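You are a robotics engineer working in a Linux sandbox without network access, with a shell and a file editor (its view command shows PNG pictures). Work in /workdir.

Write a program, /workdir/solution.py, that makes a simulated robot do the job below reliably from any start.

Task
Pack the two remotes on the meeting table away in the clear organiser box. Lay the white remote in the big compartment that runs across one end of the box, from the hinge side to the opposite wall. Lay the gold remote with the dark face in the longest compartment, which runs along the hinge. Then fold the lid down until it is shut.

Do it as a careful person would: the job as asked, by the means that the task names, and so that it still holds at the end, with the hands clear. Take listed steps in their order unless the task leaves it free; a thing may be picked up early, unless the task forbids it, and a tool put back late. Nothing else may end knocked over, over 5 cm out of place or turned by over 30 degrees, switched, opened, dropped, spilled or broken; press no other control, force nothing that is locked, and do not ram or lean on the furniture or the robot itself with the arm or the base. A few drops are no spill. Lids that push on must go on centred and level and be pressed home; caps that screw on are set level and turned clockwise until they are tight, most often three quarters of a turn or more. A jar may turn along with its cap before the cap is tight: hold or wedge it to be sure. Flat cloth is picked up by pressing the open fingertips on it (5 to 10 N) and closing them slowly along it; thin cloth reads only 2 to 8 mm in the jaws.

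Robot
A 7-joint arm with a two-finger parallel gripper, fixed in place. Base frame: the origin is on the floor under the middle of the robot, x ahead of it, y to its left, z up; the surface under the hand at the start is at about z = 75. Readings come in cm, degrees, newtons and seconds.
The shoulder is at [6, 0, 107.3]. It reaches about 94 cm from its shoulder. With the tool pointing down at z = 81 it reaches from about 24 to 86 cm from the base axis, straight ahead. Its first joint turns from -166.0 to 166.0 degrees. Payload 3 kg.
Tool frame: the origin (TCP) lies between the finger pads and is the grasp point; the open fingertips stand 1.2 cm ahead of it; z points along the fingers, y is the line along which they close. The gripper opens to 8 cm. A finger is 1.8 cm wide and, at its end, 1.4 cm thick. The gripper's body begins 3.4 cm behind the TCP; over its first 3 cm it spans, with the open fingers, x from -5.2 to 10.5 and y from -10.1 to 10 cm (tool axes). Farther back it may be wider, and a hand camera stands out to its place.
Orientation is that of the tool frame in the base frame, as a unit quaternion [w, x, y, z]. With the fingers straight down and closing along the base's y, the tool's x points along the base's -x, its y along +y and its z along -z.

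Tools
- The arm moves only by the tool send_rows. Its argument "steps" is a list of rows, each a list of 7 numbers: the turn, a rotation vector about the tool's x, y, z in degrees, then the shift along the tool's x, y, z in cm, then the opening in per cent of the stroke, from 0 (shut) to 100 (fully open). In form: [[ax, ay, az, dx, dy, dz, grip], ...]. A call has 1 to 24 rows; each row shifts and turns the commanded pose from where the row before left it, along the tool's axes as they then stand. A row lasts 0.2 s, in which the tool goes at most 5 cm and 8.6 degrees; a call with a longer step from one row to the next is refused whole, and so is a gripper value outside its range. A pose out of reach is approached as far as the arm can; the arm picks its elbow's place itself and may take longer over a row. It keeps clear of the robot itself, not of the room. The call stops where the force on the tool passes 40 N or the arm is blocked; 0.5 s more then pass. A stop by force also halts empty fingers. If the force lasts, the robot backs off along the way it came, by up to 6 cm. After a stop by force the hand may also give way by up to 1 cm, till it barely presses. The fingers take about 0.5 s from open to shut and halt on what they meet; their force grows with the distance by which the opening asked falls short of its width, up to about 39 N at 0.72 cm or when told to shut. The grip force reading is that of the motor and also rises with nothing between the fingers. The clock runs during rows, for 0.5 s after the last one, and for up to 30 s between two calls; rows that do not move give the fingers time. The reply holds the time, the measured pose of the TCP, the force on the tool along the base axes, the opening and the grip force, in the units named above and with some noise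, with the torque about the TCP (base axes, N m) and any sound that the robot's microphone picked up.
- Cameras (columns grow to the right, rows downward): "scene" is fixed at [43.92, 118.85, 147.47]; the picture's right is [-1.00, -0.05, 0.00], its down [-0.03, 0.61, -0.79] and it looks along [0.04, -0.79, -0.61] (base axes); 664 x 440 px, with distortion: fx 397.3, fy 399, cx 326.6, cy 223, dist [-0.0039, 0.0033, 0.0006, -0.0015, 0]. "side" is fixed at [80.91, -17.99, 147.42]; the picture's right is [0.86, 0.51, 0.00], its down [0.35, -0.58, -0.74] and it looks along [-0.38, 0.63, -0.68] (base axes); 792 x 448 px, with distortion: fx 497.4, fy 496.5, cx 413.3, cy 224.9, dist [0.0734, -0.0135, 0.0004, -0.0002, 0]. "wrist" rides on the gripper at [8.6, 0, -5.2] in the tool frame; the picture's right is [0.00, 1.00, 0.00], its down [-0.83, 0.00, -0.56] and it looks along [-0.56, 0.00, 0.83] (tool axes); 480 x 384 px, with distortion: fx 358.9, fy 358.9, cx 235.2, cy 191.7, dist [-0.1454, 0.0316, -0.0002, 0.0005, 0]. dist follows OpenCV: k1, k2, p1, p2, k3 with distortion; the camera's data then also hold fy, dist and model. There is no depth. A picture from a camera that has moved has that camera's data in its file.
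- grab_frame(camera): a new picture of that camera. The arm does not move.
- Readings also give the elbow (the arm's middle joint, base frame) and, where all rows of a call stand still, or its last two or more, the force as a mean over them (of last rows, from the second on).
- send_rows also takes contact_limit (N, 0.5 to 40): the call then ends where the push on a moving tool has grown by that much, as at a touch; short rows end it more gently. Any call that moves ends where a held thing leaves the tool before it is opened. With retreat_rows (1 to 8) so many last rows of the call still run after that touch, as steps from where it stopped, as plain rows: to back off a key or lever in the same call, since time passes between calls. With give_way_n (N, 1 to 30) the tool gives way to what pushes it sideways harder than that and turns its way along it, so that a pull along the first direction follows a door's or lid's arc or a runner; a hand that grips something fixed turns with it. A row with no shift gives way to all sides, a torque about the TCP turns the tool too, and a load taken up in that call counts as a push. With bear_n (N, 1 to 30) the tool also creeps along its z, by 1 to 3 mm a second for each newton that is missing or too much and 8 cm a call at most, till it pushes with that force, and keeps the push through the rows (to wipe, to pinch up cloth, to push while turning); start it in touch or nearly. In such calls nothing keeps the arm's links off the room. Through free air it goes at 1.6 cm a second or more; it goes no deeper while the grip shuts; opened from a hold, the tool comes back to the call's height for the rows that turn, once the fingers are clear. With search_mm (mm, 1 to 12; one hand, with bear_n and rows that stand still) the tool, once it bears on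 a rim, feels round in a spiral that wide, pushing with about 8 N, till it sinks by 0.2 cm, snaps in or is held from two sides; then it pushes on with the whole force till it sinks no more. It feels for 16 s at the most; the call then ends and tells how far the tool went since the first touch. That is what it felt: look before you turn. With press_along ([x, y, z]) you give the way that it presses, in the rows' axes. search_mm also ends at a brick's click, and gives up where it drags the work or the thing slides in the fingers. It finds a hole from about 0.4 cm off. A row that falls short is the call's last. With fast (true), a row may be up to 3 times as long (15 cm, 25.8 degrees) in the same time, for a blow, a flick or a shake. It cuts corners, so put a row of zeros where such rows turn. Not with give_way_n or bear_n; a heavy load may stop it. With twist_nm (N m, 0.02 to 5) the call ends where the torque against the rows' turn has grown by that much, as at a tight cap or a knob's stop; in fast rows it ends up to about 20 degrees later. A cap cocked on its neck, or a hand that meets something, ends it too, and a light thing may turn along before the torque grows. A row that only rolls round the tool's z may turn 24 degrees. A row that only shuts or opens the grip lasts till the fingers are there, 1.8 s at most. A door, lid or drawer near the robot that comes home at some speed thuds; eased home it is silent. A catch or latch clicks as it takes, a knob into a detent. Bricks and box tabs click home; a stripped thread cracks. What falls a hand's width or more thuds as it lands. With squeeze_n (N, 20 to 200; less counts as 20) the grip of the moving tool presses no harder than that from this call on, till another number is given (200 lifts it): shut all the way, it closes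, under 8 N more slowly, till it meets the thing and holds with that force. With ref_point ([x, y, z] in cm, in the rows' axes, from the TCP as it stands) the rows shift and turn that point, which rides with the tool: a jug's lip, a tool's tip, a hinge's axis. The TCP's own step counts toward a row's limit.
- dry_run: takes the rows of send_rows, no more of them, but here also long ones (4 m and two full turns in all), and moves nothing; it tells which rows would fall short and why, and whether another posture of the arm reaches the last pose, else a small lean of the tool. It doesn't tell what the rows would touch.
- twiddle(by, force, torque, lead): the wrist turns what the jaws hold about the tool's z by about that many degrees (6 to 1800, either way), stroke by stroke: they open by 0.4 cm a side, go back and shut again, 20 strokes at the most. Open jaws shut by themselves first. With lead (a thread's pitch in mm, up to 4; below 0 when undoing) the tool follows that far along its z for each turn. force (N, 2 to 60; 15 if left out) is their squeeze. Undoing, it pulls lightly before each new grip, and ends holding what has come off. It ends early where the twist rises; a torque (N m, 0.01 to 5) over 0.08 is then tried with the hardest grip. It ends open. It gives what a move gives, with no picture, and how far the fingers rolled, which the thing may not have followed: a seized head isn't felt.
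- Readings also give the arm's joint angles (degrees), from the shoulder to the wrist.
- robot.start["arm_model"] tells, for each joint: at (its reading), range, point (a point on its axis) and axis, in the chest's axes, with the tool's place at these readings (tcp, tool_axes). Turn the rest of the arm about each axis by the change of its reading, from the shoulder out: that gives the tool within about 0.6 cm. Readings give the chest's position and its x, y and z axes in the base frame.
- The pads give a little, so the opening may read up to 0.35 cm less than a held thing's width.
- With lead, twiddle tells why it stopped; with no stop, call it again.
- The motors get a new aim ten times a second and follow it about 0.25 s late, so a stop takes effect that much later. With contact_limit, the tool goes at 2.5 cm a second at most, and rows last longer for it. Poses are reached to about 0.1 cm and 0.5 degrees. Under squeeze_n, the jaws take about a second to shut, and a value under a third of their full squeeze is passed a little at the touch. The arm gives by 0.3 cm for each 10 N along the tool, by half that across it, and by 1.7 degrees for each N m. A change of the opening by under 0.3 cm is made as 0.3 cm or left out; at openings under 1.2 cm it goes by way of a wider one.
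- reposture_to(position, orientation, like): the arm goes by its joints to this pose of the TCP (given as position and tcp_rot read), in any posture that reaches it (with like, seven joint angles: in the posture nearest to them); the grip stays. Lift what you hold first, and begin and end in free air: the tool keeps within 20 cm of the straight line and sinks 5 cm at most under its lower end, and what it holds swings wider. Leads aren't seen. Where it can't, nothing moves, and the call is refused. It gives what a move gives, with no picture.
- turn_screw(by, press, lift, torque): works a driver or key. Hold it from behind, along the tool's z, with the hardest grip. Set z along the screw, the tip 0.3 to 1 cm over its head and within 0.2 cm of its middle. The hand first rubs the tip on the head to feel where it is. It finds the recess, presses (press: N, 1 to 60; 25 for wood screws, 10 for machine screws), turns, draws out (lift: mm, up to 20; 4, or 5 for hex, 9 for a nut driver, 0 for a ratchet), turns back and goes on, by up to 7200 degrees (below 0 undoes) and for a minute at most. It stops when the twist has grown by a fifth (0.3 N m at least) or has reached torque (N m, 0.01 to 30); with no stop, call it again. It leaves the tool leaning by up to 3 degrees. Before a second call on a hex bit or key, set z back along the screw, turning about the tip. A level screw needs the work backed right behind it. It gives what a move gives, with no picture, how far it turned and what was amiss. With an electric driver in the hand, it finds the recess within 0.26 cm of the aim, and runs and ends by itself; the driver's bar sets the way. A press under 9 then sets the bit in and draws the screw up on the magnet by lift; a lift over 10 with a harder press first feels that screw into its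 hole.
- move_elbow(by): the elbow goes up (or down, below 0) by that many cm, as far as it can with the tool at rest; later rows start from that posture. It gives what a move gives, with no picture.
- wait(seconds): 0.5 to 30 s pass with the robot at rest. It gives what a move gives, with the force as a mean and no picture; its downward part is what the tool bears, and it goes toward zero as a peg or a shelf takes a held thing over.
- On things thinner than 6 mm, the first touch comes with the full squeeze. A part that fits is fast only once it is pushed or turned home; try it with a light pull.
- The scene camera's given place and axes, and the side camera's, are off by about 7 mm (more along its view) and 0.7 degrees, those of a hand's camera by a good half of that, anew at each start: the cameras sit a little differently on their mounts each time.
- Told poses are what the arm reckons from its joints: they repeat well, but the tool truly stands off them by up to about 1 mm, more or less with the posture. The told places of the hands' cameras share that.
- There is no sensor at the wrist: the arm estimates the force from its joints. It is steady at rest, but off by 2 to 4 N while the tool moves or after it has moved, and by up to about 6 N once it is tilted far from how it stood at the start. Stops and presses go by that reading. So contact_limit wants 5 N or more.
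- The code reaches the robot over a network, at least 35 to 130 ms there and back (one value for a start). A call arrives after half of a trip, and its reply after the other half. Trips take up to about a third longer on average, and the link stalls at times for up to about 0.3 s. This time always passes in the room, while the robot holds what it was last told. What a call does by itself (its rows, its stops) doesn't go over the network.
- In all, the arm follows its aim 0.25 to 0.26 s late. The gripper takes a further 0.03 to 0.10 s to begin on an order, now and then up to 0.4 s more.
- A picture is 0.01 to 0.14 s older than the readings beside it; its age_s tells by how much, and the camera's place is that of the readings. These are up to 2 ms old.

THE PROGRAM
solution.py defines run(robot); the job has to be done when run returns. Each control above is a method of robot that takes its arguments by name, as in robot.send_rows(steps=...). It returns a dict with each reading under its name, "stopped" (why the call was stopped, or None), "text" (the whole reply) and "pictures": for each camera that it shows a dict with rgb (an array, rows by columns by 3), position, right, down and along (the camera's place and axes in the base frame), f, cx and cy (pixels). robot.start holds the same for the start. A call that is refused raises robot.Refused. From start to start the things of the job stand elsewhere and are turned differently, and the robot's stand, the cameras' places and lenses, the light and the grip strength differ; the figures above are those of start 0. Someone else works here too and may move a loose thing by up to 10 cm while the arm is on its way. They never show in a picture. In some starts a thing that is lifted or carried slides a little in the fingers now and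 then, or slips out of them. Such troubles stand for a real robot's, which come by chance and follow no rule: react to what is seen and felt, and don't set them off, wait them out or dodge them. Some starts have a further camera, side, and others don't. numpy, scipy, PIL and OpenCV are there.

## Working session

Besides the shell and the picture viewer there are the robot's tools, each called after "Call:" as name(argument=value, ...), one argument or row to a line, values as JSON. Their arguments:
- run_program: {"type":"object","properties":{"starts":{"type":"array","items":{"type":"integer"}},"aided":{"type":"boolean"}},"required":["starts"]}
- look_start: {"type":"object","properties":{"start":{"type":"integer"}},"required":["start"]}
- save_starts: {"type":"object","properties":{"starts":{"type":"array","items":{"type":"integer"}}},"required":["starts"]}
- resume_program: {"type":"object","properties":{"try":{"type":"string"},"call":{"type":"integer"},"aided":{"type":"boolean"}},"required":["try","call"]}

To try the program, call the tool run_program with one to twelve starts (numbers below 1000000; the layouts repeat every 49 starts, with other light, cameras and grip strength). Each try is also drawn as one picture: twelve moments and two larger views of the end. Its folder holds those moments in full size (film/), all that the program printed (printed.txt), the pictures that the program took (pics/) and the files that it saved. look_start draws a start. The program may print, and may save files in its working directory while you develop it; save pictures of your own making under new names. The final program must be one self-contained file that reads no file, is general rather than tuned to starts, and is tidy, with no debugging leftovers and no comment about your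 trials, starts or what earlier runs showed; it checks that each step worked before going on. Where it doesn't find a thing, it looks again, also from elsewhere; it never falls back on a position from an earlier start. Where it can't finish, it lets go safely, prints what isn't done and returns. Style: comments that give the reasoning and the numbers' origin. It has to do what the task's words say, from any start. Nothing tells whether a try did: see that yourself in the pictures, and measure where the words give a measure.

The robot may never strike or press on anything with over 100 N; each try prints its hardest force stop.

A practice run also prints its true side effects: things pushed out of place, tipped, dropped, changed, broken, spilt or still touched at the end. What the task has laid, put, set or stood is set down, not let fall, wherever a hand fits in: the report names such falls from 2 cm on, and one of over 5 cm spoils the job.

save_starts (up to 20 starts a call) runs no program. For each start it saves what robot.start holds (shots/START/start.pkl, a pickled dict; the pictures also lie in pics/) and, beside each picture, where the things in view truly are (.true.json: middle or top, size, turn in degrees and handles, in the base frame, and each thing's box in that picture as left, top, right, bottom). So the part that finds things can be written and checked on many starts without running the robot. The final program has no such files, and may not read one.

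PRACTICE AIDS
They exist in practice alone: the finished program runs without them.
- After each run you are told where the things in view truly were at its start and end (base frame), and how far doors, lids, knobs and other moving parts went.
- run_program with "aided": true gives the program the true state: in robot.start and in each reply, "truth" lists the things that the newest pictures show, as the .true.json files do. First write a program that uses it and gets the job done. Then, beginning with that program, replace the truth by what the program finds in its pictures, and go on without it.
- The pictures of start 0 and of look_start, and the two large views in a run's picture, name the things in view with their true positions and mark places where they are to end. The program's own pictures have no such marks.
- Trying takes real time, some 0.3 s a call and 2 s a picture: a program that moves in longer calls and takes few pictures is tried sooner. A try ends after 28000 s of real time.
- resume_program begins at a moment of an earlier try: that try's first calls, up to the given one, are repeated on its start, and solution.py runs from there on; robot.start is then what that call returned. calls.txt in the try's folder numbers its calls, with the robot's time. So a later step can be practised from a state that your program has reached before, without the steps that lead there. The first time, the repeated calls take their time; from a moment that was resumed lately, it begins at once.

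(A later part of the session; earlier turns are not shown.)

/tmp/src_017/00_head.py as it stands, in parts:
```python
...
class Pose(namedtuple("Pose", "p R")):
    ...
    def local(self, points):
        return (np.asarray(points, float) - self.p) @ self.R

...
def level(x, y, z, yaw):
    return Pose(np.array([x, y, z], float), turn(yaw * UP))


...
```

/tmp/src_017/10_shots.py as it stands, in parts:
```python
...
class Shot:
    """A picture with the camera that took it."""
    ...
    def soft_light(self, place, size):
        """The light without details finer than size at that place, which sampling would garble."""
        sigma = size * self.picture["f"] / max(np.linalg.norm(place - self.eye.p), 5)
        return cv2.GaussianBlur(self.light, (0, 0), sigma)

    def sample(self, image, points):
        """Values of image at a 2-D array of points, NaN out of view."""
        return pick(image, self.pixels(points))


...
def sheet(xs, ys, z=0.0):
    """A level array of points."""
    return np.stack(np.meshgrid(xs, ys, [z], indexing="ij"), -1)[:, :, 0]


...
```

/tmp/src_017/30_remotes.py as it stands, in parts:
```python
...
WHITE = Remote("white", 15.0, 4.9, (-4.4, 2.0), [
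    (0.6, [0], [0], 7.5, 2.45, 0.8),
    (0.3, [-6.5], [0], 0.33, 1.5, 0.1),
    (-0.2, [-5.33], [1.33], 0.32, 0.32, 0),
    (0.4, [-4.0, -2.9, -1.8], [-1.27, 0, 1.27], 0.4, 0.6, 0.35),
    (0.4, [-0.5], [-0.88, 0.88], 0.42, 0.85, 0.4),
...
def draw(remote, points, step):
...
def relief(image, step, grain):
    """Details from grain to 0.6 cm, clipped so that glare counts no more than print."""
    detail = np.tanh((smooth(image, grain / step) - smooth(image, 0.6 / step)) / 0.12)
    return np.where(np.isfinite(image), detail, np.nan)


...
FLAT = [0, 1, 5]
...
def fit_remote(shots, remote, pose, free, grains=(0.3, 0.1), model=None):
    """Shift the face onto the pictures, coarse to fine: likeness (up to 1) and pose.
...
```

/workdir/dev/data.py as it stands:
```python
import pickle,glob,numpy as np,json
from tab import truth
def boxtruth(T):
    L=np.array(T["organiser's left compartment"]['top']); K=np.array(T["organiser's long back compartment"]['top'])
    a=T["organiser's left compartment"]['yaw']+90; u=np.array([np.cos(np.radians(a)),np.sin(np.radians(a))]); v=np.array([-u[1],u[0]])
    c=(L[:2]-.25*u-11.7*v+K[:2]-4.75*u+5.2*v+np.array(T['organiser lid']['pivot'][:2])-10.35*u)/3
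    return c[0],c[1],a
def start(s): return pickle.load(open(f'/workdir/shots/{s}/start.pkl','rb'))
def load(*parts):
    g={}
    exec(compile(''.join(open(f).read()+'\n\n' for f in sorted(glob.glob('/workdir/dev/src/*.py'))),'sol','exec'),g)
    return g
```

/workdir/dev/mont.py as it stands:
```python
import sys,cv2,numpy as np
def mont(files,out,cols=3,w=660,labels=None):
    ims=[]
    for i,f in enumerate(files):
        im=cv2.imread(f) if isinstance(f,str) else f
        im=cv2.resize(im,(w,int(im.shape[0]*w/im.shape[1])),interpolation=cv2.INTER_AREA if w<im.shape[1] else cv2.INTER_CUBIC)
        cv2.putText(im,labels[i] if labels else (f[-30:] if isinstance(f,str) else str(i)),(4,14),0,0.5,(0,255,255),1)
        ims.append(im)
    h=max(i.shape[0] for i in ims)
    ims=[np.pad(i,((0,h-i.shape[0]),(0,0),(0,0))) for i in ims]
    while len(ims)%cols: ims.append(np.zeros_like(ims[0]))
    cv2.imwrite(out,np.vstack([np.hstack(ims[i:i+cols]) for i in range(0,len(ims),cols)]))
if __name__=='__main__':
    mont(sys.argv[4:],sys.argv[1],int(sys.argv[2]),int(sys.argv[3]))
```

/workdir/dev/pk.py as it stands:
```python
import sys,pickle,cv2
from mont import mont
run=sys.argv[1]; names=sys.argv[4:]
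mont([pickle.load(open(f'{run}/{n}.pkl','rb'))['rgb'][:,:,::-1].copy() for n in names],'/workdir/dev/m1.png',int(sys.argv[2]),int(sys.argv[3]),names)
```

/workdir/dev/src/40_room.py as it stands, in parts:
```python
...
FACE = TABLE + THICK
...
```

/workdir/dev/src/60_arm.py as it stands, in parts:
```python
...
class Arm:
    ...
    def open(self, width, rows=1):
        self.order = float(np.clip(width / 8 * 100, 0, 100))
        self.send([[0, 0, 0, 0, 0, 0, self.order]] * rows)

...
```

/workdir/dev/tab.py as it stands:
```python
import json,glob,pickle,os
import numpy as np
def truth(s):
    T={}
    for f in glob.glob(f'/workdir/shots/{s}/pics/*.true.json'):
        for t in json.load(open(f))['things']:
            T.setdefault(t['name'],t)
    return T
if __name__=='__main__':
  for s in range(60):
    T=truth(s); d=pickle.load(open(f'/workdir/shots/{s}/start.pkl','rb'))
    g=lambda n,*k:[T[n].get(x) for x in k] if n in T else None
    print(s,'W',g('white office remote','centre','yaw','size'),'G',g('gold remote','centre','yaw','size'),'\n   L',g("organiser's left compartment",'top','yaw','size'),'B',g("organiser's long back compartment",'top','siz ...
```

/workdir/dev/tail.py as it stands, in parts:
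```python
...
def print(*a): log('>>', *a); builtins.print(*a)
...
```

```bash
cd /workdir/dev; grep -B1 -h "close look" ../runs/026_start9/log.txt | head -5; grep -B1 -h "close look" ../runs/026_start36/log.txt | head -12; cat t14.py; python3 pk.py ../runs/026_start9 1 480 p024_wrist; cp m1.png m2.png; python3 pk.py ../runs/026_start36 2 480 p054_wrist p093_wrist; python3 -c "
import cv2,numpy as np
a,b=cv2.imread('m2.png'),cv2.imread('m1.png'); cv2.imwrite('m1.png',np.hstack([a,b]))"
```

```text
#25 pic wrist look<approach<take<pack<advance
   close look 0.21993196 0.048070077726807 0.3098430688219903
--
#41 pic wrist look<approach<take<pack<advance
   close look 0.23291445 0.07796422145676361 0.37032870053961814
#55 pic wrist look<approach<slide<advance
   close look 0.45380843 0.5177777972719574 3.1014511975558325
--
#72 pic wrist look<approach<slide<advance
   close look 0.5476556 0.6163422327200666 1.9044861176011343
--
#94 pic wrist look<approach<take<stage<advance
   close look 0.1478986191787001 0.021132480138675254 0.2894721322640394
--
#109 pic wrist look<approach<take<stage<advance
   close look 0.11773524148818702 0.03231250455704942 0.1093232558141915
--
import time,sys,pickle
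from data import *
G=load(); globals().update(G)
np.set_printoptions(suppress=True,linewidth=200,precision=1)
import re
src=''.join(open(f).read()+'\n\n' for f in sorted(glob.glob('/workdir/dev/src/*.py')))
def job(a):
    pitch,depth,yawlim=a
    g={}; exec(src.replace('[(-12, 12), (-36, 36), (-38, 38)]',f'[(-{yawlim}, {yawlim}), (-40, 40), (-50, 50)]').replace('height[0] < 4.3','height[0] < 6').replace('maxiter=80','maxiter=150'),g)
    room=g['Room'](g['level'](58.4,31,0,0),86); rem=g['GOLD']
    R=tilted(0,pitch,0)@DOWN; tips=(grid([-.9,.9],[-2.35,2.35],[1.2])@R.T)[:,2]
    tool=g['Pose'](np.array([-5.6-0.6*R[0,2],0,-depth-tips.min()]),R)
    L=g['plan_layings'](room,rem,g['settled'](tool.inverse()))
    o=f'pitch {pitch} depth {depth} yaw {yawlim}:'
    for h,t in L:
        p=t@tool.inverse(); o+=f' h {h:.2f} tcp {room.box.local(t.p)} z {t.R[:,2]*57} ypr {Rotation.from_matrix(p.R).as_euler("ZYX",degrees=True)} |'
    return o
from multiprocessing import Pool
with Pool(2) as P:
    for o in P.imap(job,[(p,d,y) for y in (12,25) for d in (1.4,1.0) for p in (-35,-20,0,20,35)]): print(o)Traceback (most recent call last):
  File "/workdir/dev/pk.py", line 4, in <module>
    mont([pickle.load(open(f'{run}/{n}.pkl','rb'))['rgb'][:,:,::-1].copy() for n in names],'/workdir/dev/m1.png',int(sys.argv[2]),int(sys.argv[3]),names)
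                      ~~~~^^^^^^^^^^^^^^^^^^^^^^^
FileNotFoundError: [Errno 2] No such file or directory: '../runs/026_start9/p024_wrist.pkl'
Traceback (most recent call last):
  File "/workdir/dev/pk.py", line 4, in <module>
    mont([pickle.load(open(f'{run}/{n}.pkl','rb'))['rgb'][:,:,::-1].copy() for n in names],'/workdir/dev/m1.png',int(sys.argv[2]),int(sys.argv[3]),names)
                      ~~~~^^^^^^^^^^^^^^^^^^^^^^^
FileNotFoundError: [Errno 2] No such file or directory: '../runs/026_start36/p054_wrist.pkl'
```

View /workdir/dev/m1.png

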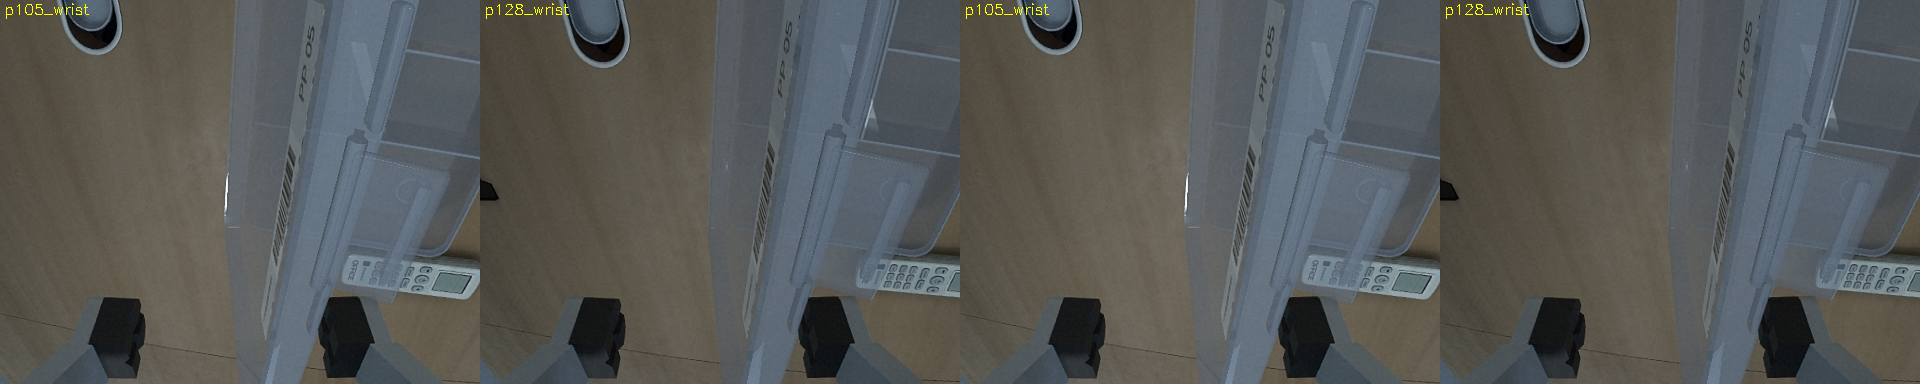

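```bash
cd /workdir/dev; python3 pk.py ../runs 3 420 026_start9/p025_wrist 026_start36/p055_wrist 026_start36/p094_wrist
```

```text
(no output)
```

View /workdir/dev/m1.png

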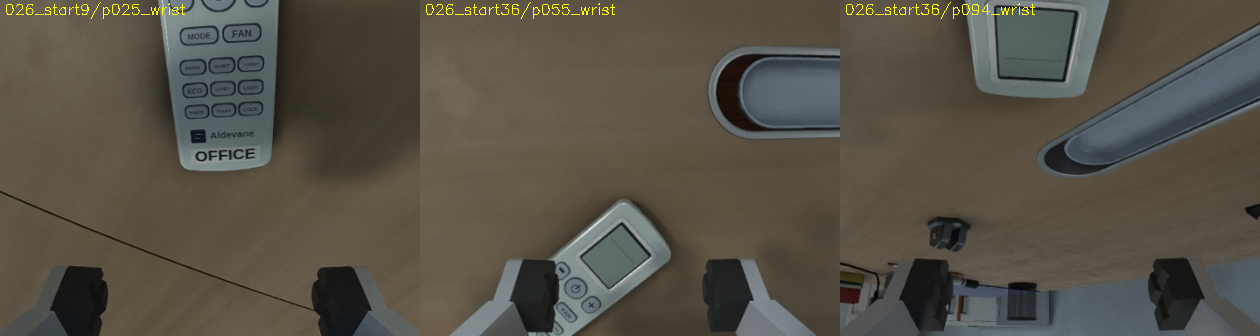

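```bash
cd /workdir/dev; grep -h "examine" ../runs/026_start9/log.txt | grep -v '^#' | head -3; grep -h "close look" ../runs/026_start*/log.txt | awk '{printf "%.2f/%.2f/%.1f ", $3,$4,$5}'; echo; grep -h "  examine" ../runs/026_start*/log.txt | grep -v free | awk '{printf "%s%.2f ", substr($2,1,1),$3}'; cat > t17.py <<'P'
from data import *
import cv2
G=load(); globals().update(G)
d=pickle.load(open('../runs/026_start9/p025_wrist.pkl','rb')); T=d['truth']['white office remote']
s=Shot(d); pose=level(*T['centre'][:2],FACE,T['yaw']+90)
for p in (pose,pose@level(0,0,0,180)):
    l,q=fit_remote([s],WHITE,p,FLAT); print(l,p.local(q.p))
l,q=fit_remote([s],WHITE,pose,FLAT)
pts=sheet(np.arange(-9,9,.1),np.arange(-4,4,.1))
a=relief(s.sample(s.soft_light(q.p,.04),q(pts)),.1,.1); b=relief(draw(WHITE,pts,.1),.1,.1)
cv2.imwrite('m1.png',cv2.resize((np.nan_to_num(np.hstack([a,b]))*120+128).astype(np.uint8),None,fx=2.5,fy=2.5))
P
python3 t17.py
```

```text
   examine white 0.9135097 [12.86 34.08 76.8 ]
   examine white 0.9202275 [12.8  34.07 76.8 ]
   examine white 0.9208283 [12.68 34.12 76.8 ]
0.91/0.44/0.3 0.67/0.22/0.2 0.89/0.39/0.1 0.87/0.24/0.2 0.81/0.04/0.9 0.93/0.29/0.2 0.62/0.24/0.1 0.83/0.12/0.0 0.91/0.20/0.2 0.90/0.21/0.2 0.62/0.30/0.9 0.71/0.20/0.4 0.91/0.03/0.1 0.72/0.11/0.6 0.74/0.16/0.3 0.87/0.29/0.4 0.87/0.25/0.1 0.92/0.29/0.1 0.89/0.08/0.7 0.45/0.52/3.1 0.55/0.62/1.9 0.15/0.02/0.3 0.12/0.03/0.1 0.17/0.04/0.3 0.14/0.11/0.3 0.17/0.03/0.2 0.17/0.00/0.0 0.16/0.03/0.1 0.12/0.02/0.2 0.84/0.44/0.4 0.74/0.26/0.1 0.89/0.43/0.1 0.92/0.42/0.1 0.22/0.05/0.3 0.23/0.08/0.4 0.25/0.16/0.3 0.24/0.08/0.4 0.21/0.22/2.0 0.23/0.14/0.4 0.22/0.13/0.7 0.23/0.17/0.4 0.24/0.06/0.1 
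w0.95 w0.94 g0.86 w0.94 g0.73 w0.65 w0.95 w0.96 w0.94 w0.94 g0.74 w0.50 w0.94 w0.95 w0.86 w0.86 w0.86 w0.87 w0.88 g0.69 w0.94 w0.93 g0.85 w0.61 w0.86 w0.93 w0.94 w0.92 w0.93 w0.93 w0.93 w0.93 w0.92 w0.92 w0.93 w0.87 w0.94 w0.93 w0.88 w0.88 g0.84 w0.91 w0.92 w0.92 w0.93 w0.92 w0.92 w0.93 w0.92 w0.92 0.8850399 [-0.05816058 -0.11073821  0.        ]
0.50757873 [0.32257286 0.14025116 0.        ]
```

View /workdir/dev/m1.png

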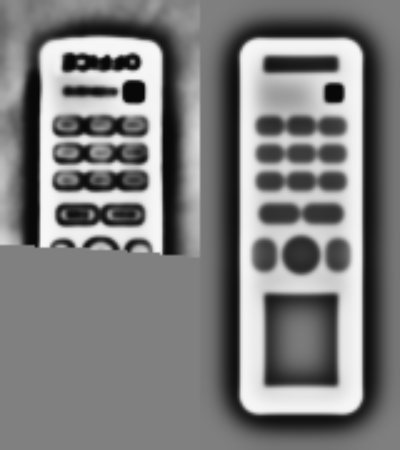

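```bash
cd /workdir/dev; ls; wc -l src/*; cat build.sh; cat src/00_head.py src/10_shots.py
```

```text
base.py
build.sh
data.py
e1.py
e2.py
e3.py
e4.py
e5.py
e6.py
e7.py
e8.py
e9.py
ed.py
fix.pkl
g1.npy
lay.py
lg.sh
m1.png
m2.png
m3.png
mont.py
opt1.py
opt2.py
ov1.py
pk.py
say.txt
sm.py
src
t1.py
t10.py
t11.py
t12.py
t13.py
t14.py
t15.py
t16.py
t17.py
t2.py
t3.py
t4.py
t5.py
t6.py
t7.py
t8.py
t9.py
tab.py
tail.py
util.py
vis.py
w0.npy
x1.py
x2.py
x3.py
   96 src/00_head.py
  101 src/10_shots.py
  100 src/20_box.py
  133 src/30_remotes.py
  162 src/40_room.py
  229 src/50_plan.py
   92 src/60_arm.py
  450 src/70_job.py
 1363 total
#!/bin/bash
cd /workdir/dev; python3 - "$@" <<'P'
import glob,sys
s='\n\n'.join(open(f).read().rstrip('\n')+'\n' for f in sorted(glob.glob('src/*.py')))
if sys.argv[1:]!=['final']: s+=open('tail.py').read()+''.join(open(f).read() for f in sys.argv[1:])
compile(s,'s','exec'); open('../solution.py','w').write(s); print(s.count('\n'),'lines')
P
"""Pack two remotes into the clear organiser box and fold its lid shut.

Lengths are in cm and angles in degrees.  The box frame has its origin on the
floor under the middle of the box, u from the front wall to the hinge, v along
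the hinge towards the big compartment, and z as in the base frame.
"""
import itertools
import re
from collections import namedtuple

import cv2
import numpy as np
from scipy.optimize import differential_evolution, least_squares
from scipy.spatial.transform import Rotation

UP = np.array([0.0, 0.0, 1.0])
TABLE = 75.0
SHOULDER = np.array([6.0, 0.0, 107.3])


class GiveUp(Exception):
    """The job cannot be carried on safely."""


class Mishap(Exception):
    """A step went wrong in a way that a new look and a new plan may mend."""


def unit(v):
    return np.asarray(v, float) / np.linalg.norm(v, axis=-1, keepdims=True)


def turn(vector):
    """Rotation matrix of a rotation vector."""
    return Rotation.from_rotvec(vector, degrees=True).as_matrix()


def tilted(yaw, pitch, roll):
    angles = np.stack(np.broadcast_arrays(yaw, pitch, roll), -1)
    return Rotation.from_euler("ZYX", angles, degrees=True).as_matrix()


def turn_between(a, b):
    """Rotation vector that takes the axes a to the axes b, in a's axes."""
    return Rotation.from_matrix(a.T @ b).as_rotvec(degrees=True)


def wrap(angle, span=360):
    return (angle + span / 2) % span - span / 2


def bearing(v):
    return np.degrees(np.arctan2(v[1], v[0]))


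class Pose(namedtuple("Pose", "p R")):
    """A frame, or a stack of frames: the origin p and the axes as the columns of R."""

    def __call__(self, points):
        origin = self.p[:, None] if self.p.ndim > 1 else self.p
        return origin + np.asarray(points, float) @ np.swapaxes(self.R, -1, -2)

    def __matmul__(self, other):
        return Pose(self.p + (self.R @ other.p[..., None])[..., 0], self.R @ other.R)

    def local(self, points):
        return (np.asarray(points, float) - self.p) @ self.R

    def inverse(self):
        return Pose(-self.p @ self.R, self.R.T)

    def moved(self, shift):
        return Pose(self.p + shift, self.R)

    def only(self, which):
        return Pose(self.p[which], self.R[which])

    def apart(self, other):
        """Distance and angle to another frame."""
        return np.linalg.norm(self.p - other.p), np.linalg.norm(turn_between(self.R, other.R))

    @property
    def yaw(self):
        return bearing(self.R[:, 0])


def stack(poses):
    return Pose(*map(np.array, zip(*poses)))


def level(x, y, z, yaw):
    return Pose(np.array([x, y, z], float), turn(yaw * UP))


def grid(*axes):
    return np.array(list(itertools.product(*axes)), float)
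# ---------------------------------------------------------------- pictures

class Shot:
    """A picture with the camera that took it."""

    def __init__(self, picture):
        self.picture = picture
        self.told = Pose(np.array(picture["position"], float),
                         np.c_[picture["right"], picture["down"], picture["along"]])
        self.eye = self.told
        # Logarithms of the colours, so that contrasts do not depend on the light.
        self.tone = np.log(np.asarray(picture["rgb"], np.float32) + 8)
        self.light = self.tone.mean(axis=2)
        self.blueness = self.tone[..., 2] - self.tone[..., 0]

    def correct(self, fix):
        """Shift (fix[:3]) and turn (fix[3:]) the camera on its mount."""
        self.eye = self.told @ Pose(np.asarray(fix[:3], float), turn(fix[3:]))
        return self

    def pixels(self, points):
        """Where points show in the picture; far outside it for those out of view."""
        pic, q = self.picture, self.eye.local(points)
        x, y = np.moveaxis(q[..., :2] / np.maximum(q[..., 2:], 1e-3), -1, 0)
        k1, k2, p1, p2, k3 = pic.get("dist", np.zeros(5))
        r2 = x * x + y * y
        gain = 1 + r2 * (k1 + r2 * (k2 + r2 * k3))
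        col = pic["f"] * (x * gain + 2 * p1 * x * y + p2 * (r2 + 2 * x * x))
        row = pic.get("fy", pic["f"]) * (y * gain + 2 * p2 * x * y + p1 * (r2 + 2 * y * y))
        at = np.stack([col + pic["cx"], row + pic["cy"]], -1)
        return np.where((r2 < 1.6)[..., None], at, -1e3)  # beyond, the lens model folds back

    def soft_light(self, place, size):
        """The light without details finer than size at that place, which sampling would garble."""
        sigma = size * self.picture["f"] / max(np.linalg.norm(place - self.eye.p), 5)
        return cv2.GaussianBlur(self.light, (0, 0), sigma)

    def sample(self, image, points):
        """Values of image at a 2-D array of points, NaN out of view."""
        return pick(image, self.pixels(points))


def pick(image, pixels):
    return cv2.remap(image, pixels.astype(np.float32), None, cv2.INTER_LINEAR,
                     borderValue=(np.nan,) * 4)


def sheet(xs, ys, z=0.0):
    """A level array of points."""
    return np.stack(np.meshgrid(xs, ys, [z], indexing="ij"), -1)[:, :, 0]


def smooth(image, sigma):
    """Gaussian blur that passes over NaN."""
    known = np.isfinite(image).astype(np.float32)
    total = cv2.GaussianBlur(np.nan_to_num(image), (0, 0), sigma)
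    return total / np.maximum(cv2.GaussianBlur(known, (0, 0), sigma), 1e-3)


def outside(points, half, corner):
    """Signed distance of points from a rounded rectangle about the origin."""
    x, y = (np.abs(points[..., i]) - half[i] + corner for i in (0, 1))
    return beyond(x, y) - corner


def beyond(x, y):
    """Signed distance from the corner x < 0, y < 0."""
    return np.sqrt(np.maximum(x, 0) ** 2 + np.maximum(y, 0) ** 2) + np.minimum(np.maximum(x, y), 0)


def scan(area, maps, stencil, size, yaws):
    """Best score, and the yaw that gives it, of a stencil at each point of area.

    stencil(points) gives a weight array for each map; size is its radius.
    """
    step = area[1, 0, 0] - area[0, 0, 0]
    span = np.arange(-int(size / step), int(size / step) + 1) * step
    maps = [np.nan_to_num(m).astype(np.float32) for m in maps]
    best, best_yaw = np.full(area.shape[:2], -np.inf), np.zeros(area.shape[:2])
    for yaw in yaws:
        weights = stencil(level(0, 0, 0, yaw).local(sheet(span, span)))
        score = sum(cv2.filter2D(m, -1, w.astype(np.float32), borderType=cv2.BORDER_CONSTANT)
                    for m, w in zip(maps, weights))
        best_yaw[score > best] = yaw
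        best = np.maximum(best, score)
    return best, best_yaw


def peaks(area, score, yaw, count, apart):
    """The best places of a scan, as (score, pose)."""
    found, score = [], score.copy()
    for _ in range(count):
        at = np.unravel_index(score.argmax(), score.shape)
        if np.isfinite(score[at]):
            found.append((float(score[at]), level(*area[at], yaw[at])))
        score[np.linalg.norm(area - area[at], axis=-1) < apart] = -np.inf
    return found


def share(mask):
    return mask / mask.sum()
```

```bash
cd /workdir/dev; cat src/20_box.py src/30_remotes.py
```

```text
# ---------------------------------------------------------------- the box

# The box's measures, taken from calibrated pictures of it.
RIM = 80.44
FLOOR = 75.2
BOX_MIDDLE, BOX_HALF = np.array([0.25, 0, 0]), (9.45, 16.85)
DIVIDERS = [((-0.23, -16.3), (-0.23, 6.2)), ((-8.7, 6.52), (9.1, 6.52)),
            ((-8.7, -8.29), (-0.5, -8.29)), ((-8.7, -0.37), (-0.5, -0.37))]
RINGS = list(itertools.product((-6.01, 6.53), (-13.38, 13.43)))  # moulded in the floor
RING_RADIUS, RING_TOP = 1.36, 75.34


def off_dividers(points):
    return np.min([outside(points[..., :2] - np.add(a, b) / 2, np.subtract(b, a) / 2, 0)
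                   for a, b in DIVIDERS], axis=0)


def box_stencil(points):
    """Bright thin lines along rim and dividers; greyer inside than the wood around."""
    rim = outside(points - BOX_MIDDLE, BOX_HALF, 2)
    lines = sum(share(np.exp(-(d / 0.3) ** 2)) - share(np.exp(-(d / 0.9) ** 2))
                for d in (rim, off_dividers(points)))
    return lines, share(rim < -1) - share((rim > 1) & (rim < 4) & (points[..., 0] < 6))


def spot_box(shot, near=None):
    """Likely poses of the box in one picture, to about 1 cm, as (score, pose)."""
    if near is None:
        xs, ys, yaws = np.arange(-15, 105, 0.3), np.arange(-95, 95, 0.3), np.arange(-135, 135, 2.5)
    else:
        xs, ys = near.p[:2, None] + np.arange(-33, 33, 0.3)
        yaws = near.yaw + np.arange(-40, 41, 2.0)
    area = sheet(xs, ys, RIM)
    blue, grey = shot.sample(shot.tone[..., 2].copy(), area), shot.sample(shot.blueness, area)
    lines = np.tanh((blue - smooth(blue, 2.5)) / 0.04)
    grey = np.tanh((grey - np.nanmedian(grey)) / 0.2) * 0.3
    score, yaw = scan(area, [lines, grey], box_stencil, 23, yaws)
    return [(s, Pose(p.p * [1, 1, 0], p.R)) for s, p in peaks(area, score, yaw, 3, 4)]


def box_marks():
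    """Points on the box's thin bright lines, and each line's direction there."""
    points, ways = [], []
    for a, b in DIVIDERS:
        line = np.linspace([*a, RIM], [*b, RIM], int(np.linalg.norm(np.subtract(a, b)) * 2))
        points += list(line)
        ways += [unit(line[1] - line[0])] * len(line)
    for middle, angle in itertools.product(RINGS, range(0, 360, 18)):
        spoke = level(*middle, RING_TOP, angle)
        points.append(spoke([RING_RADIUS, 0, 0]))
        ways.append(spoke.R[:, 1])
    return np.array(points), np.array(ways)


def profiles(shot, image, points, ways, offsets):
    """Cuts through image across lines: pixels, unit normals and values at offsets."""
    at = shot.pixels(points)
    along = shot.pixels(points + 0.05 * ways) - at
    along /= np.linalg.norm(along, axis=1, keepdims=True) + 1e-9
    normal = along[:, ::-1] * [1, -1]
    cut = at[:, None] + offsets[:, None] * normal[:, None]
    return at, normal, np.mean([pick(image, cut + k * along[:, None]) for k in (-1, 0, 1)], axis=0)


def ridges(shot, points, ways, reach):
    """The bright line within reach pixels of each point: found?, its pixel, its normal."""
    offsets = np.arange(-reach - 2.5, reach + 2.51, 0.25)
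    at, normal, cut = profiles(shot, cv2.GaussianBlur(shot.tone[..., 2], (0, 0), 0.7), points, ways, offsets)
    left, middle, right = cut[:, :-20], cut[:, 10:-10], cut[:, 20:]
    # A line is brighter than both its sides, which the edge of a lamp's reflection is not.
    height = np.nan_to_num(middle - np.maximum(left, right))
    best = np.where(height > 0.02, middle - (left + right) / 2, 0).argmax(axis=1)
    found = height[np.arange(len(at)), best] > 0.03
    return found, at + offsets[10 + best, None] * normal, normal


def fit_box(shots, box, fix, calibrate=False):
    """Fit the box's lines to hand-camera pictures: pose, camera fix, share of lines met.

    With calibrate, and pictures from several sides, the camera's seat on its mount
    (off by about 0.4 cm and 0.4 degrees) is fitted too.
    """
    points, ways = box_marks()

    def unpack(x):
        return level(x[0], x[1], 0, x[2]), x[3:] if calibrate else fix

    def misfit(x):
        pose, mount = unpack(x)
        return np.concatenate([((shot.correct(mount).pixels(pose(points)) - at) * normal).sum(axis=1)[found]
                               for shot, (found, at, normal) in zip(shots, seen)] + [x[3:] * 2])

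    x = np.r_[box.p[:2], box.yaw, fix if calibrate else []]
    for reach in (12, 8, 5, 3, 2):
        box, mount = unpack(x)
        seen = [ridges(shot.correct(mount), box(points), ways @ box.R.T, reach) for shot in shots]
        if sum(found.sum() for found, _, _ in seen) < 20:
            return box, fix, 0.0
        x = least_squares(misfit, x, loss="cauchy", f_scale=reach / 4).x
    return (*unpack(x), (np.abs(misfit(x)) < 0.8).sum() / len(points) / len(shots))
# ---------------------------------------------------------------- the remotes

# A remote's frame lies in the middle of its face: x towards the display, z out of the face.
# face lists what is printed on it, measured in averaged close views, as
# (log brightness against the table, xs, ys, half length, half width, corner radius).
# keys is the stretch of x that carries keys, which no finger may press.
Remote = namedtuple("Remote", "name length width keys face")
THICK = 1.8
WHITE = Remote("white", 15.0, 4.9, (-4.4, 2.0), [
    (0.6, [0], [0], 7.5, 2.45, 0.8),
    (0.3, [-6.5], [0], 0.33, 1.5, 0.1),
    (-0.2, [-5.33], [1.33], 0.32, 0.32, 0),
    (0.4, [-4.0, -2.9, -1.8], [-1.27, 0, 1.27], 0.4, 0.6, 0.35),
    (0.4, [-0.5], [-0.88, 0.88], 0.42, 0.85, 0.4),
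    (0.4, [1.15], [-1.5, 1.5], 0.68, 0.55, 0.5),
    (0.35, [1.15], [0], 0.78, 0.78, 0.78),
    (0.3, [4.55], [0], 1.85, 1.48, 0)])
GOLD = Remote("gold", 13.7, 4.7, (-3.8, 1.3), [
    (0.4, [0], [0], 6.85, 2.33, 0.7),
    (-0.5, [0], [0], 6.35, 1.92, 0.4),
    (-0.1, [-5.28], [0], 0.2, 1.08, 0.1),
    (0.1, [-3.41], [-0.9, 0.9], 0.34, 0.67, 0.3),
    (0.1, [-2.26, -1.31, -0.35], [-1.16, 0, 1.16], 0.3, 0.45, 0.28),
    (0.1, [0.82], [-1.16, 0, 1.16], 0.43, 0.48, 0.4),
    (-0.3, [3.83], [0], 1.77, 1.56, 0)])
# The label on the lid is found in the same way as a remote's face.
LABEL = Remote("label", 10.7, 1.2, None, [
    (0.35, [0], [0], 5.35, 0.6, 0),
    (-0.2, [-0.05], [0], 1.9, 0.38, 0),
    (0.05, [-4.05], [0], 0.85, 0.22, 0)])
LABEL_SHUT = level(-8.0, 1.2, 81.6, 90)


def outline(remote, points):
    return outside(points, (remote.length / 2, remote.width / 2), 0.6)


def draw(remote, points, step):
    image = np.zeros(points.shape[:2], np.float32)
    for tone, xs, ys, *half, corner in remote.face:
        for middle in grid(xs, ys, [0]):
            cover = np.clip(0.5 - outside(points - middle, half, corner) / step, 0, 1)
            image += cover * (tone - image)
    return image


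def relief(image, step, grain):
    """Details from grain to 0.6 cm, clipped so that glare counts no more than print."""
    detail = np.tanh((smooth(image, grain / step) - smooth(image, 0.6 / step)) / 0.12)
    return np.where(np.isfinite(image), detail, np.nan)


def spot_remote(shot, remote, area, count):
    """Likely poses of a remote lying flat in the level area, as (likeness, pose)."""
    step = area[1, 0, 0] - area[0, 0, 0]

    def stencil(points):
        edge = outline(remote, points)
        look = relief(draw(remote, points, step), step, 0.15) * (edge < 0.6)
        return look / np.abs(look).sum(), share(edge < -0.5) - share((edge > 0.5) & (edge < 2))

    grey = shot.sample(shot.blueness, area)
    maps = [relief(shot.sample(shot.light, area), step, 0.15),
            np.tanh((grey - np.nanmedian(grey)) / 0.2) * 0.3]
    score, yaw = scan(area, maps, stencil, 10, range(0, 360, 5))
    fits = [fit_remote([shot], remote, end, FLAT, (0.3, 0.15))
            for _, pose in peaks(area, score, yaw, count, 3)
            for end in (pose, pose @ level(0, 0, 0, 180))]
    return sorted(fits, key=lambda fit: -fit[0])


# The ways a remote can be off, as shifts along and turns about its own x, y, z.
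FLAT = [0, 1, 5]
GRIPPED = [0, 2, 4]
FREE = [0, 1, 2, 3, 4, 5]


def fit_remote(shots, remote, pose, free, grains=(0.3, 0.1), model=None):
    """Shift the face onto the pictures, coarse to fine: likeness (up to 1) and pose.

    The face is drawn, or else its keys are cut from model, a picture and the remote's pose
    in it; the shine on the bevels around them changes too much to be compared.
    """
    if model:
        step = 0.06
        points = sheet(np.arange(remote.keys[0] - 0.3, remote.keys[1] + 0.3, step), np.arange(-1.8, 1.8, step))
        drawing = model[0].sample(model[0].soft_light(model[1].p, 0.04), model[1](points))
        mask = np.isfinite(drawing)
    else:
        step = 0.1
        points = sheet(np.arange(-9, 9, step), np.arange(-4, 4, step))
        drawing, mask = draw(remote, points, step), outline(remote, points) < 0.4

    def placed(x):
        change = np.zeros(6)
        change[free] = x - 10  # kept off zero, so that the derivatives' relative steps are even
        return pose @ Pose(change[:3], turn(change[3:] * 8))

    def misfit(x):
        face = placed(x)(points)
        seen = np.concatenate([relief(shot.sample(light, face), step, grain)[mask]
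                               for shot, light in zip(shots, lights)])
        known = np.isfinite(seen)
        a, b = np.nan_to_num(seen), look * known
        return a / (np.linalg.norm(a) + 1e-6) - b / (np.linalg.norm(b) + 1e-6), known.mean()

    x, lights = np.full(len(free), 10.0), [shot.soft_light(pose.p, 0.04) for shot in shots]
    for grain in grains:
        look = np.tile(relief(drawing, step, grain)[mask], len(shots))
        x = least_squares(lambda x: misfit(x)[0], x, diff_step=0.003, max_nfev=12, ftol=1e-3,
                          bounds=(5, 15)).x
    error, shown = misfit(x)
    return (1 - error @ error / 2) * min(1, shown / 0.5), placed(x)


class Wood:
    """A map of where some picture shows bare table around the box."""

    def __init__(self, shots, box):
        self.box, span = box, np.arange(-60, 60, 0.5)
        area, bare = box(sheet(span, span, TABLE)), np.zeros((len(span),) * 2, bool)
        for shot in shots:
            tone = shot.sample(cv2.GaussianBlur(shot.tone, (0, 0), 1), area)
            if np.isfinite(tone[80:, 60:200]).any():
                tone -= np.nanmedian(tone[80:, 60:200], axis=(0, 1))  # mostly wood, by the box and behind it
                light = tone.mean(axis=2, keepdims=True)  # shadows change this, but not the hue
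                bare |= (np.abs(tone - light).max(axis=2) < 0.08) & (np.abs(light[..., 0]) < 0.5)
        self.bare = cv2.erode(bare.astype(np.uint8), np.ones((5, 5), np.uint8)) > 0

    def doubt(self, points):
        """The share of points that are not known to have 1 cm of bare table around them."""
        u, v = np.clip(self.box.local(points)[..., :2] * 2 + 120, 0, 239).astype(int).reshape(-1, 2).T
        return 1 - self.bare[u, v].mean()
```

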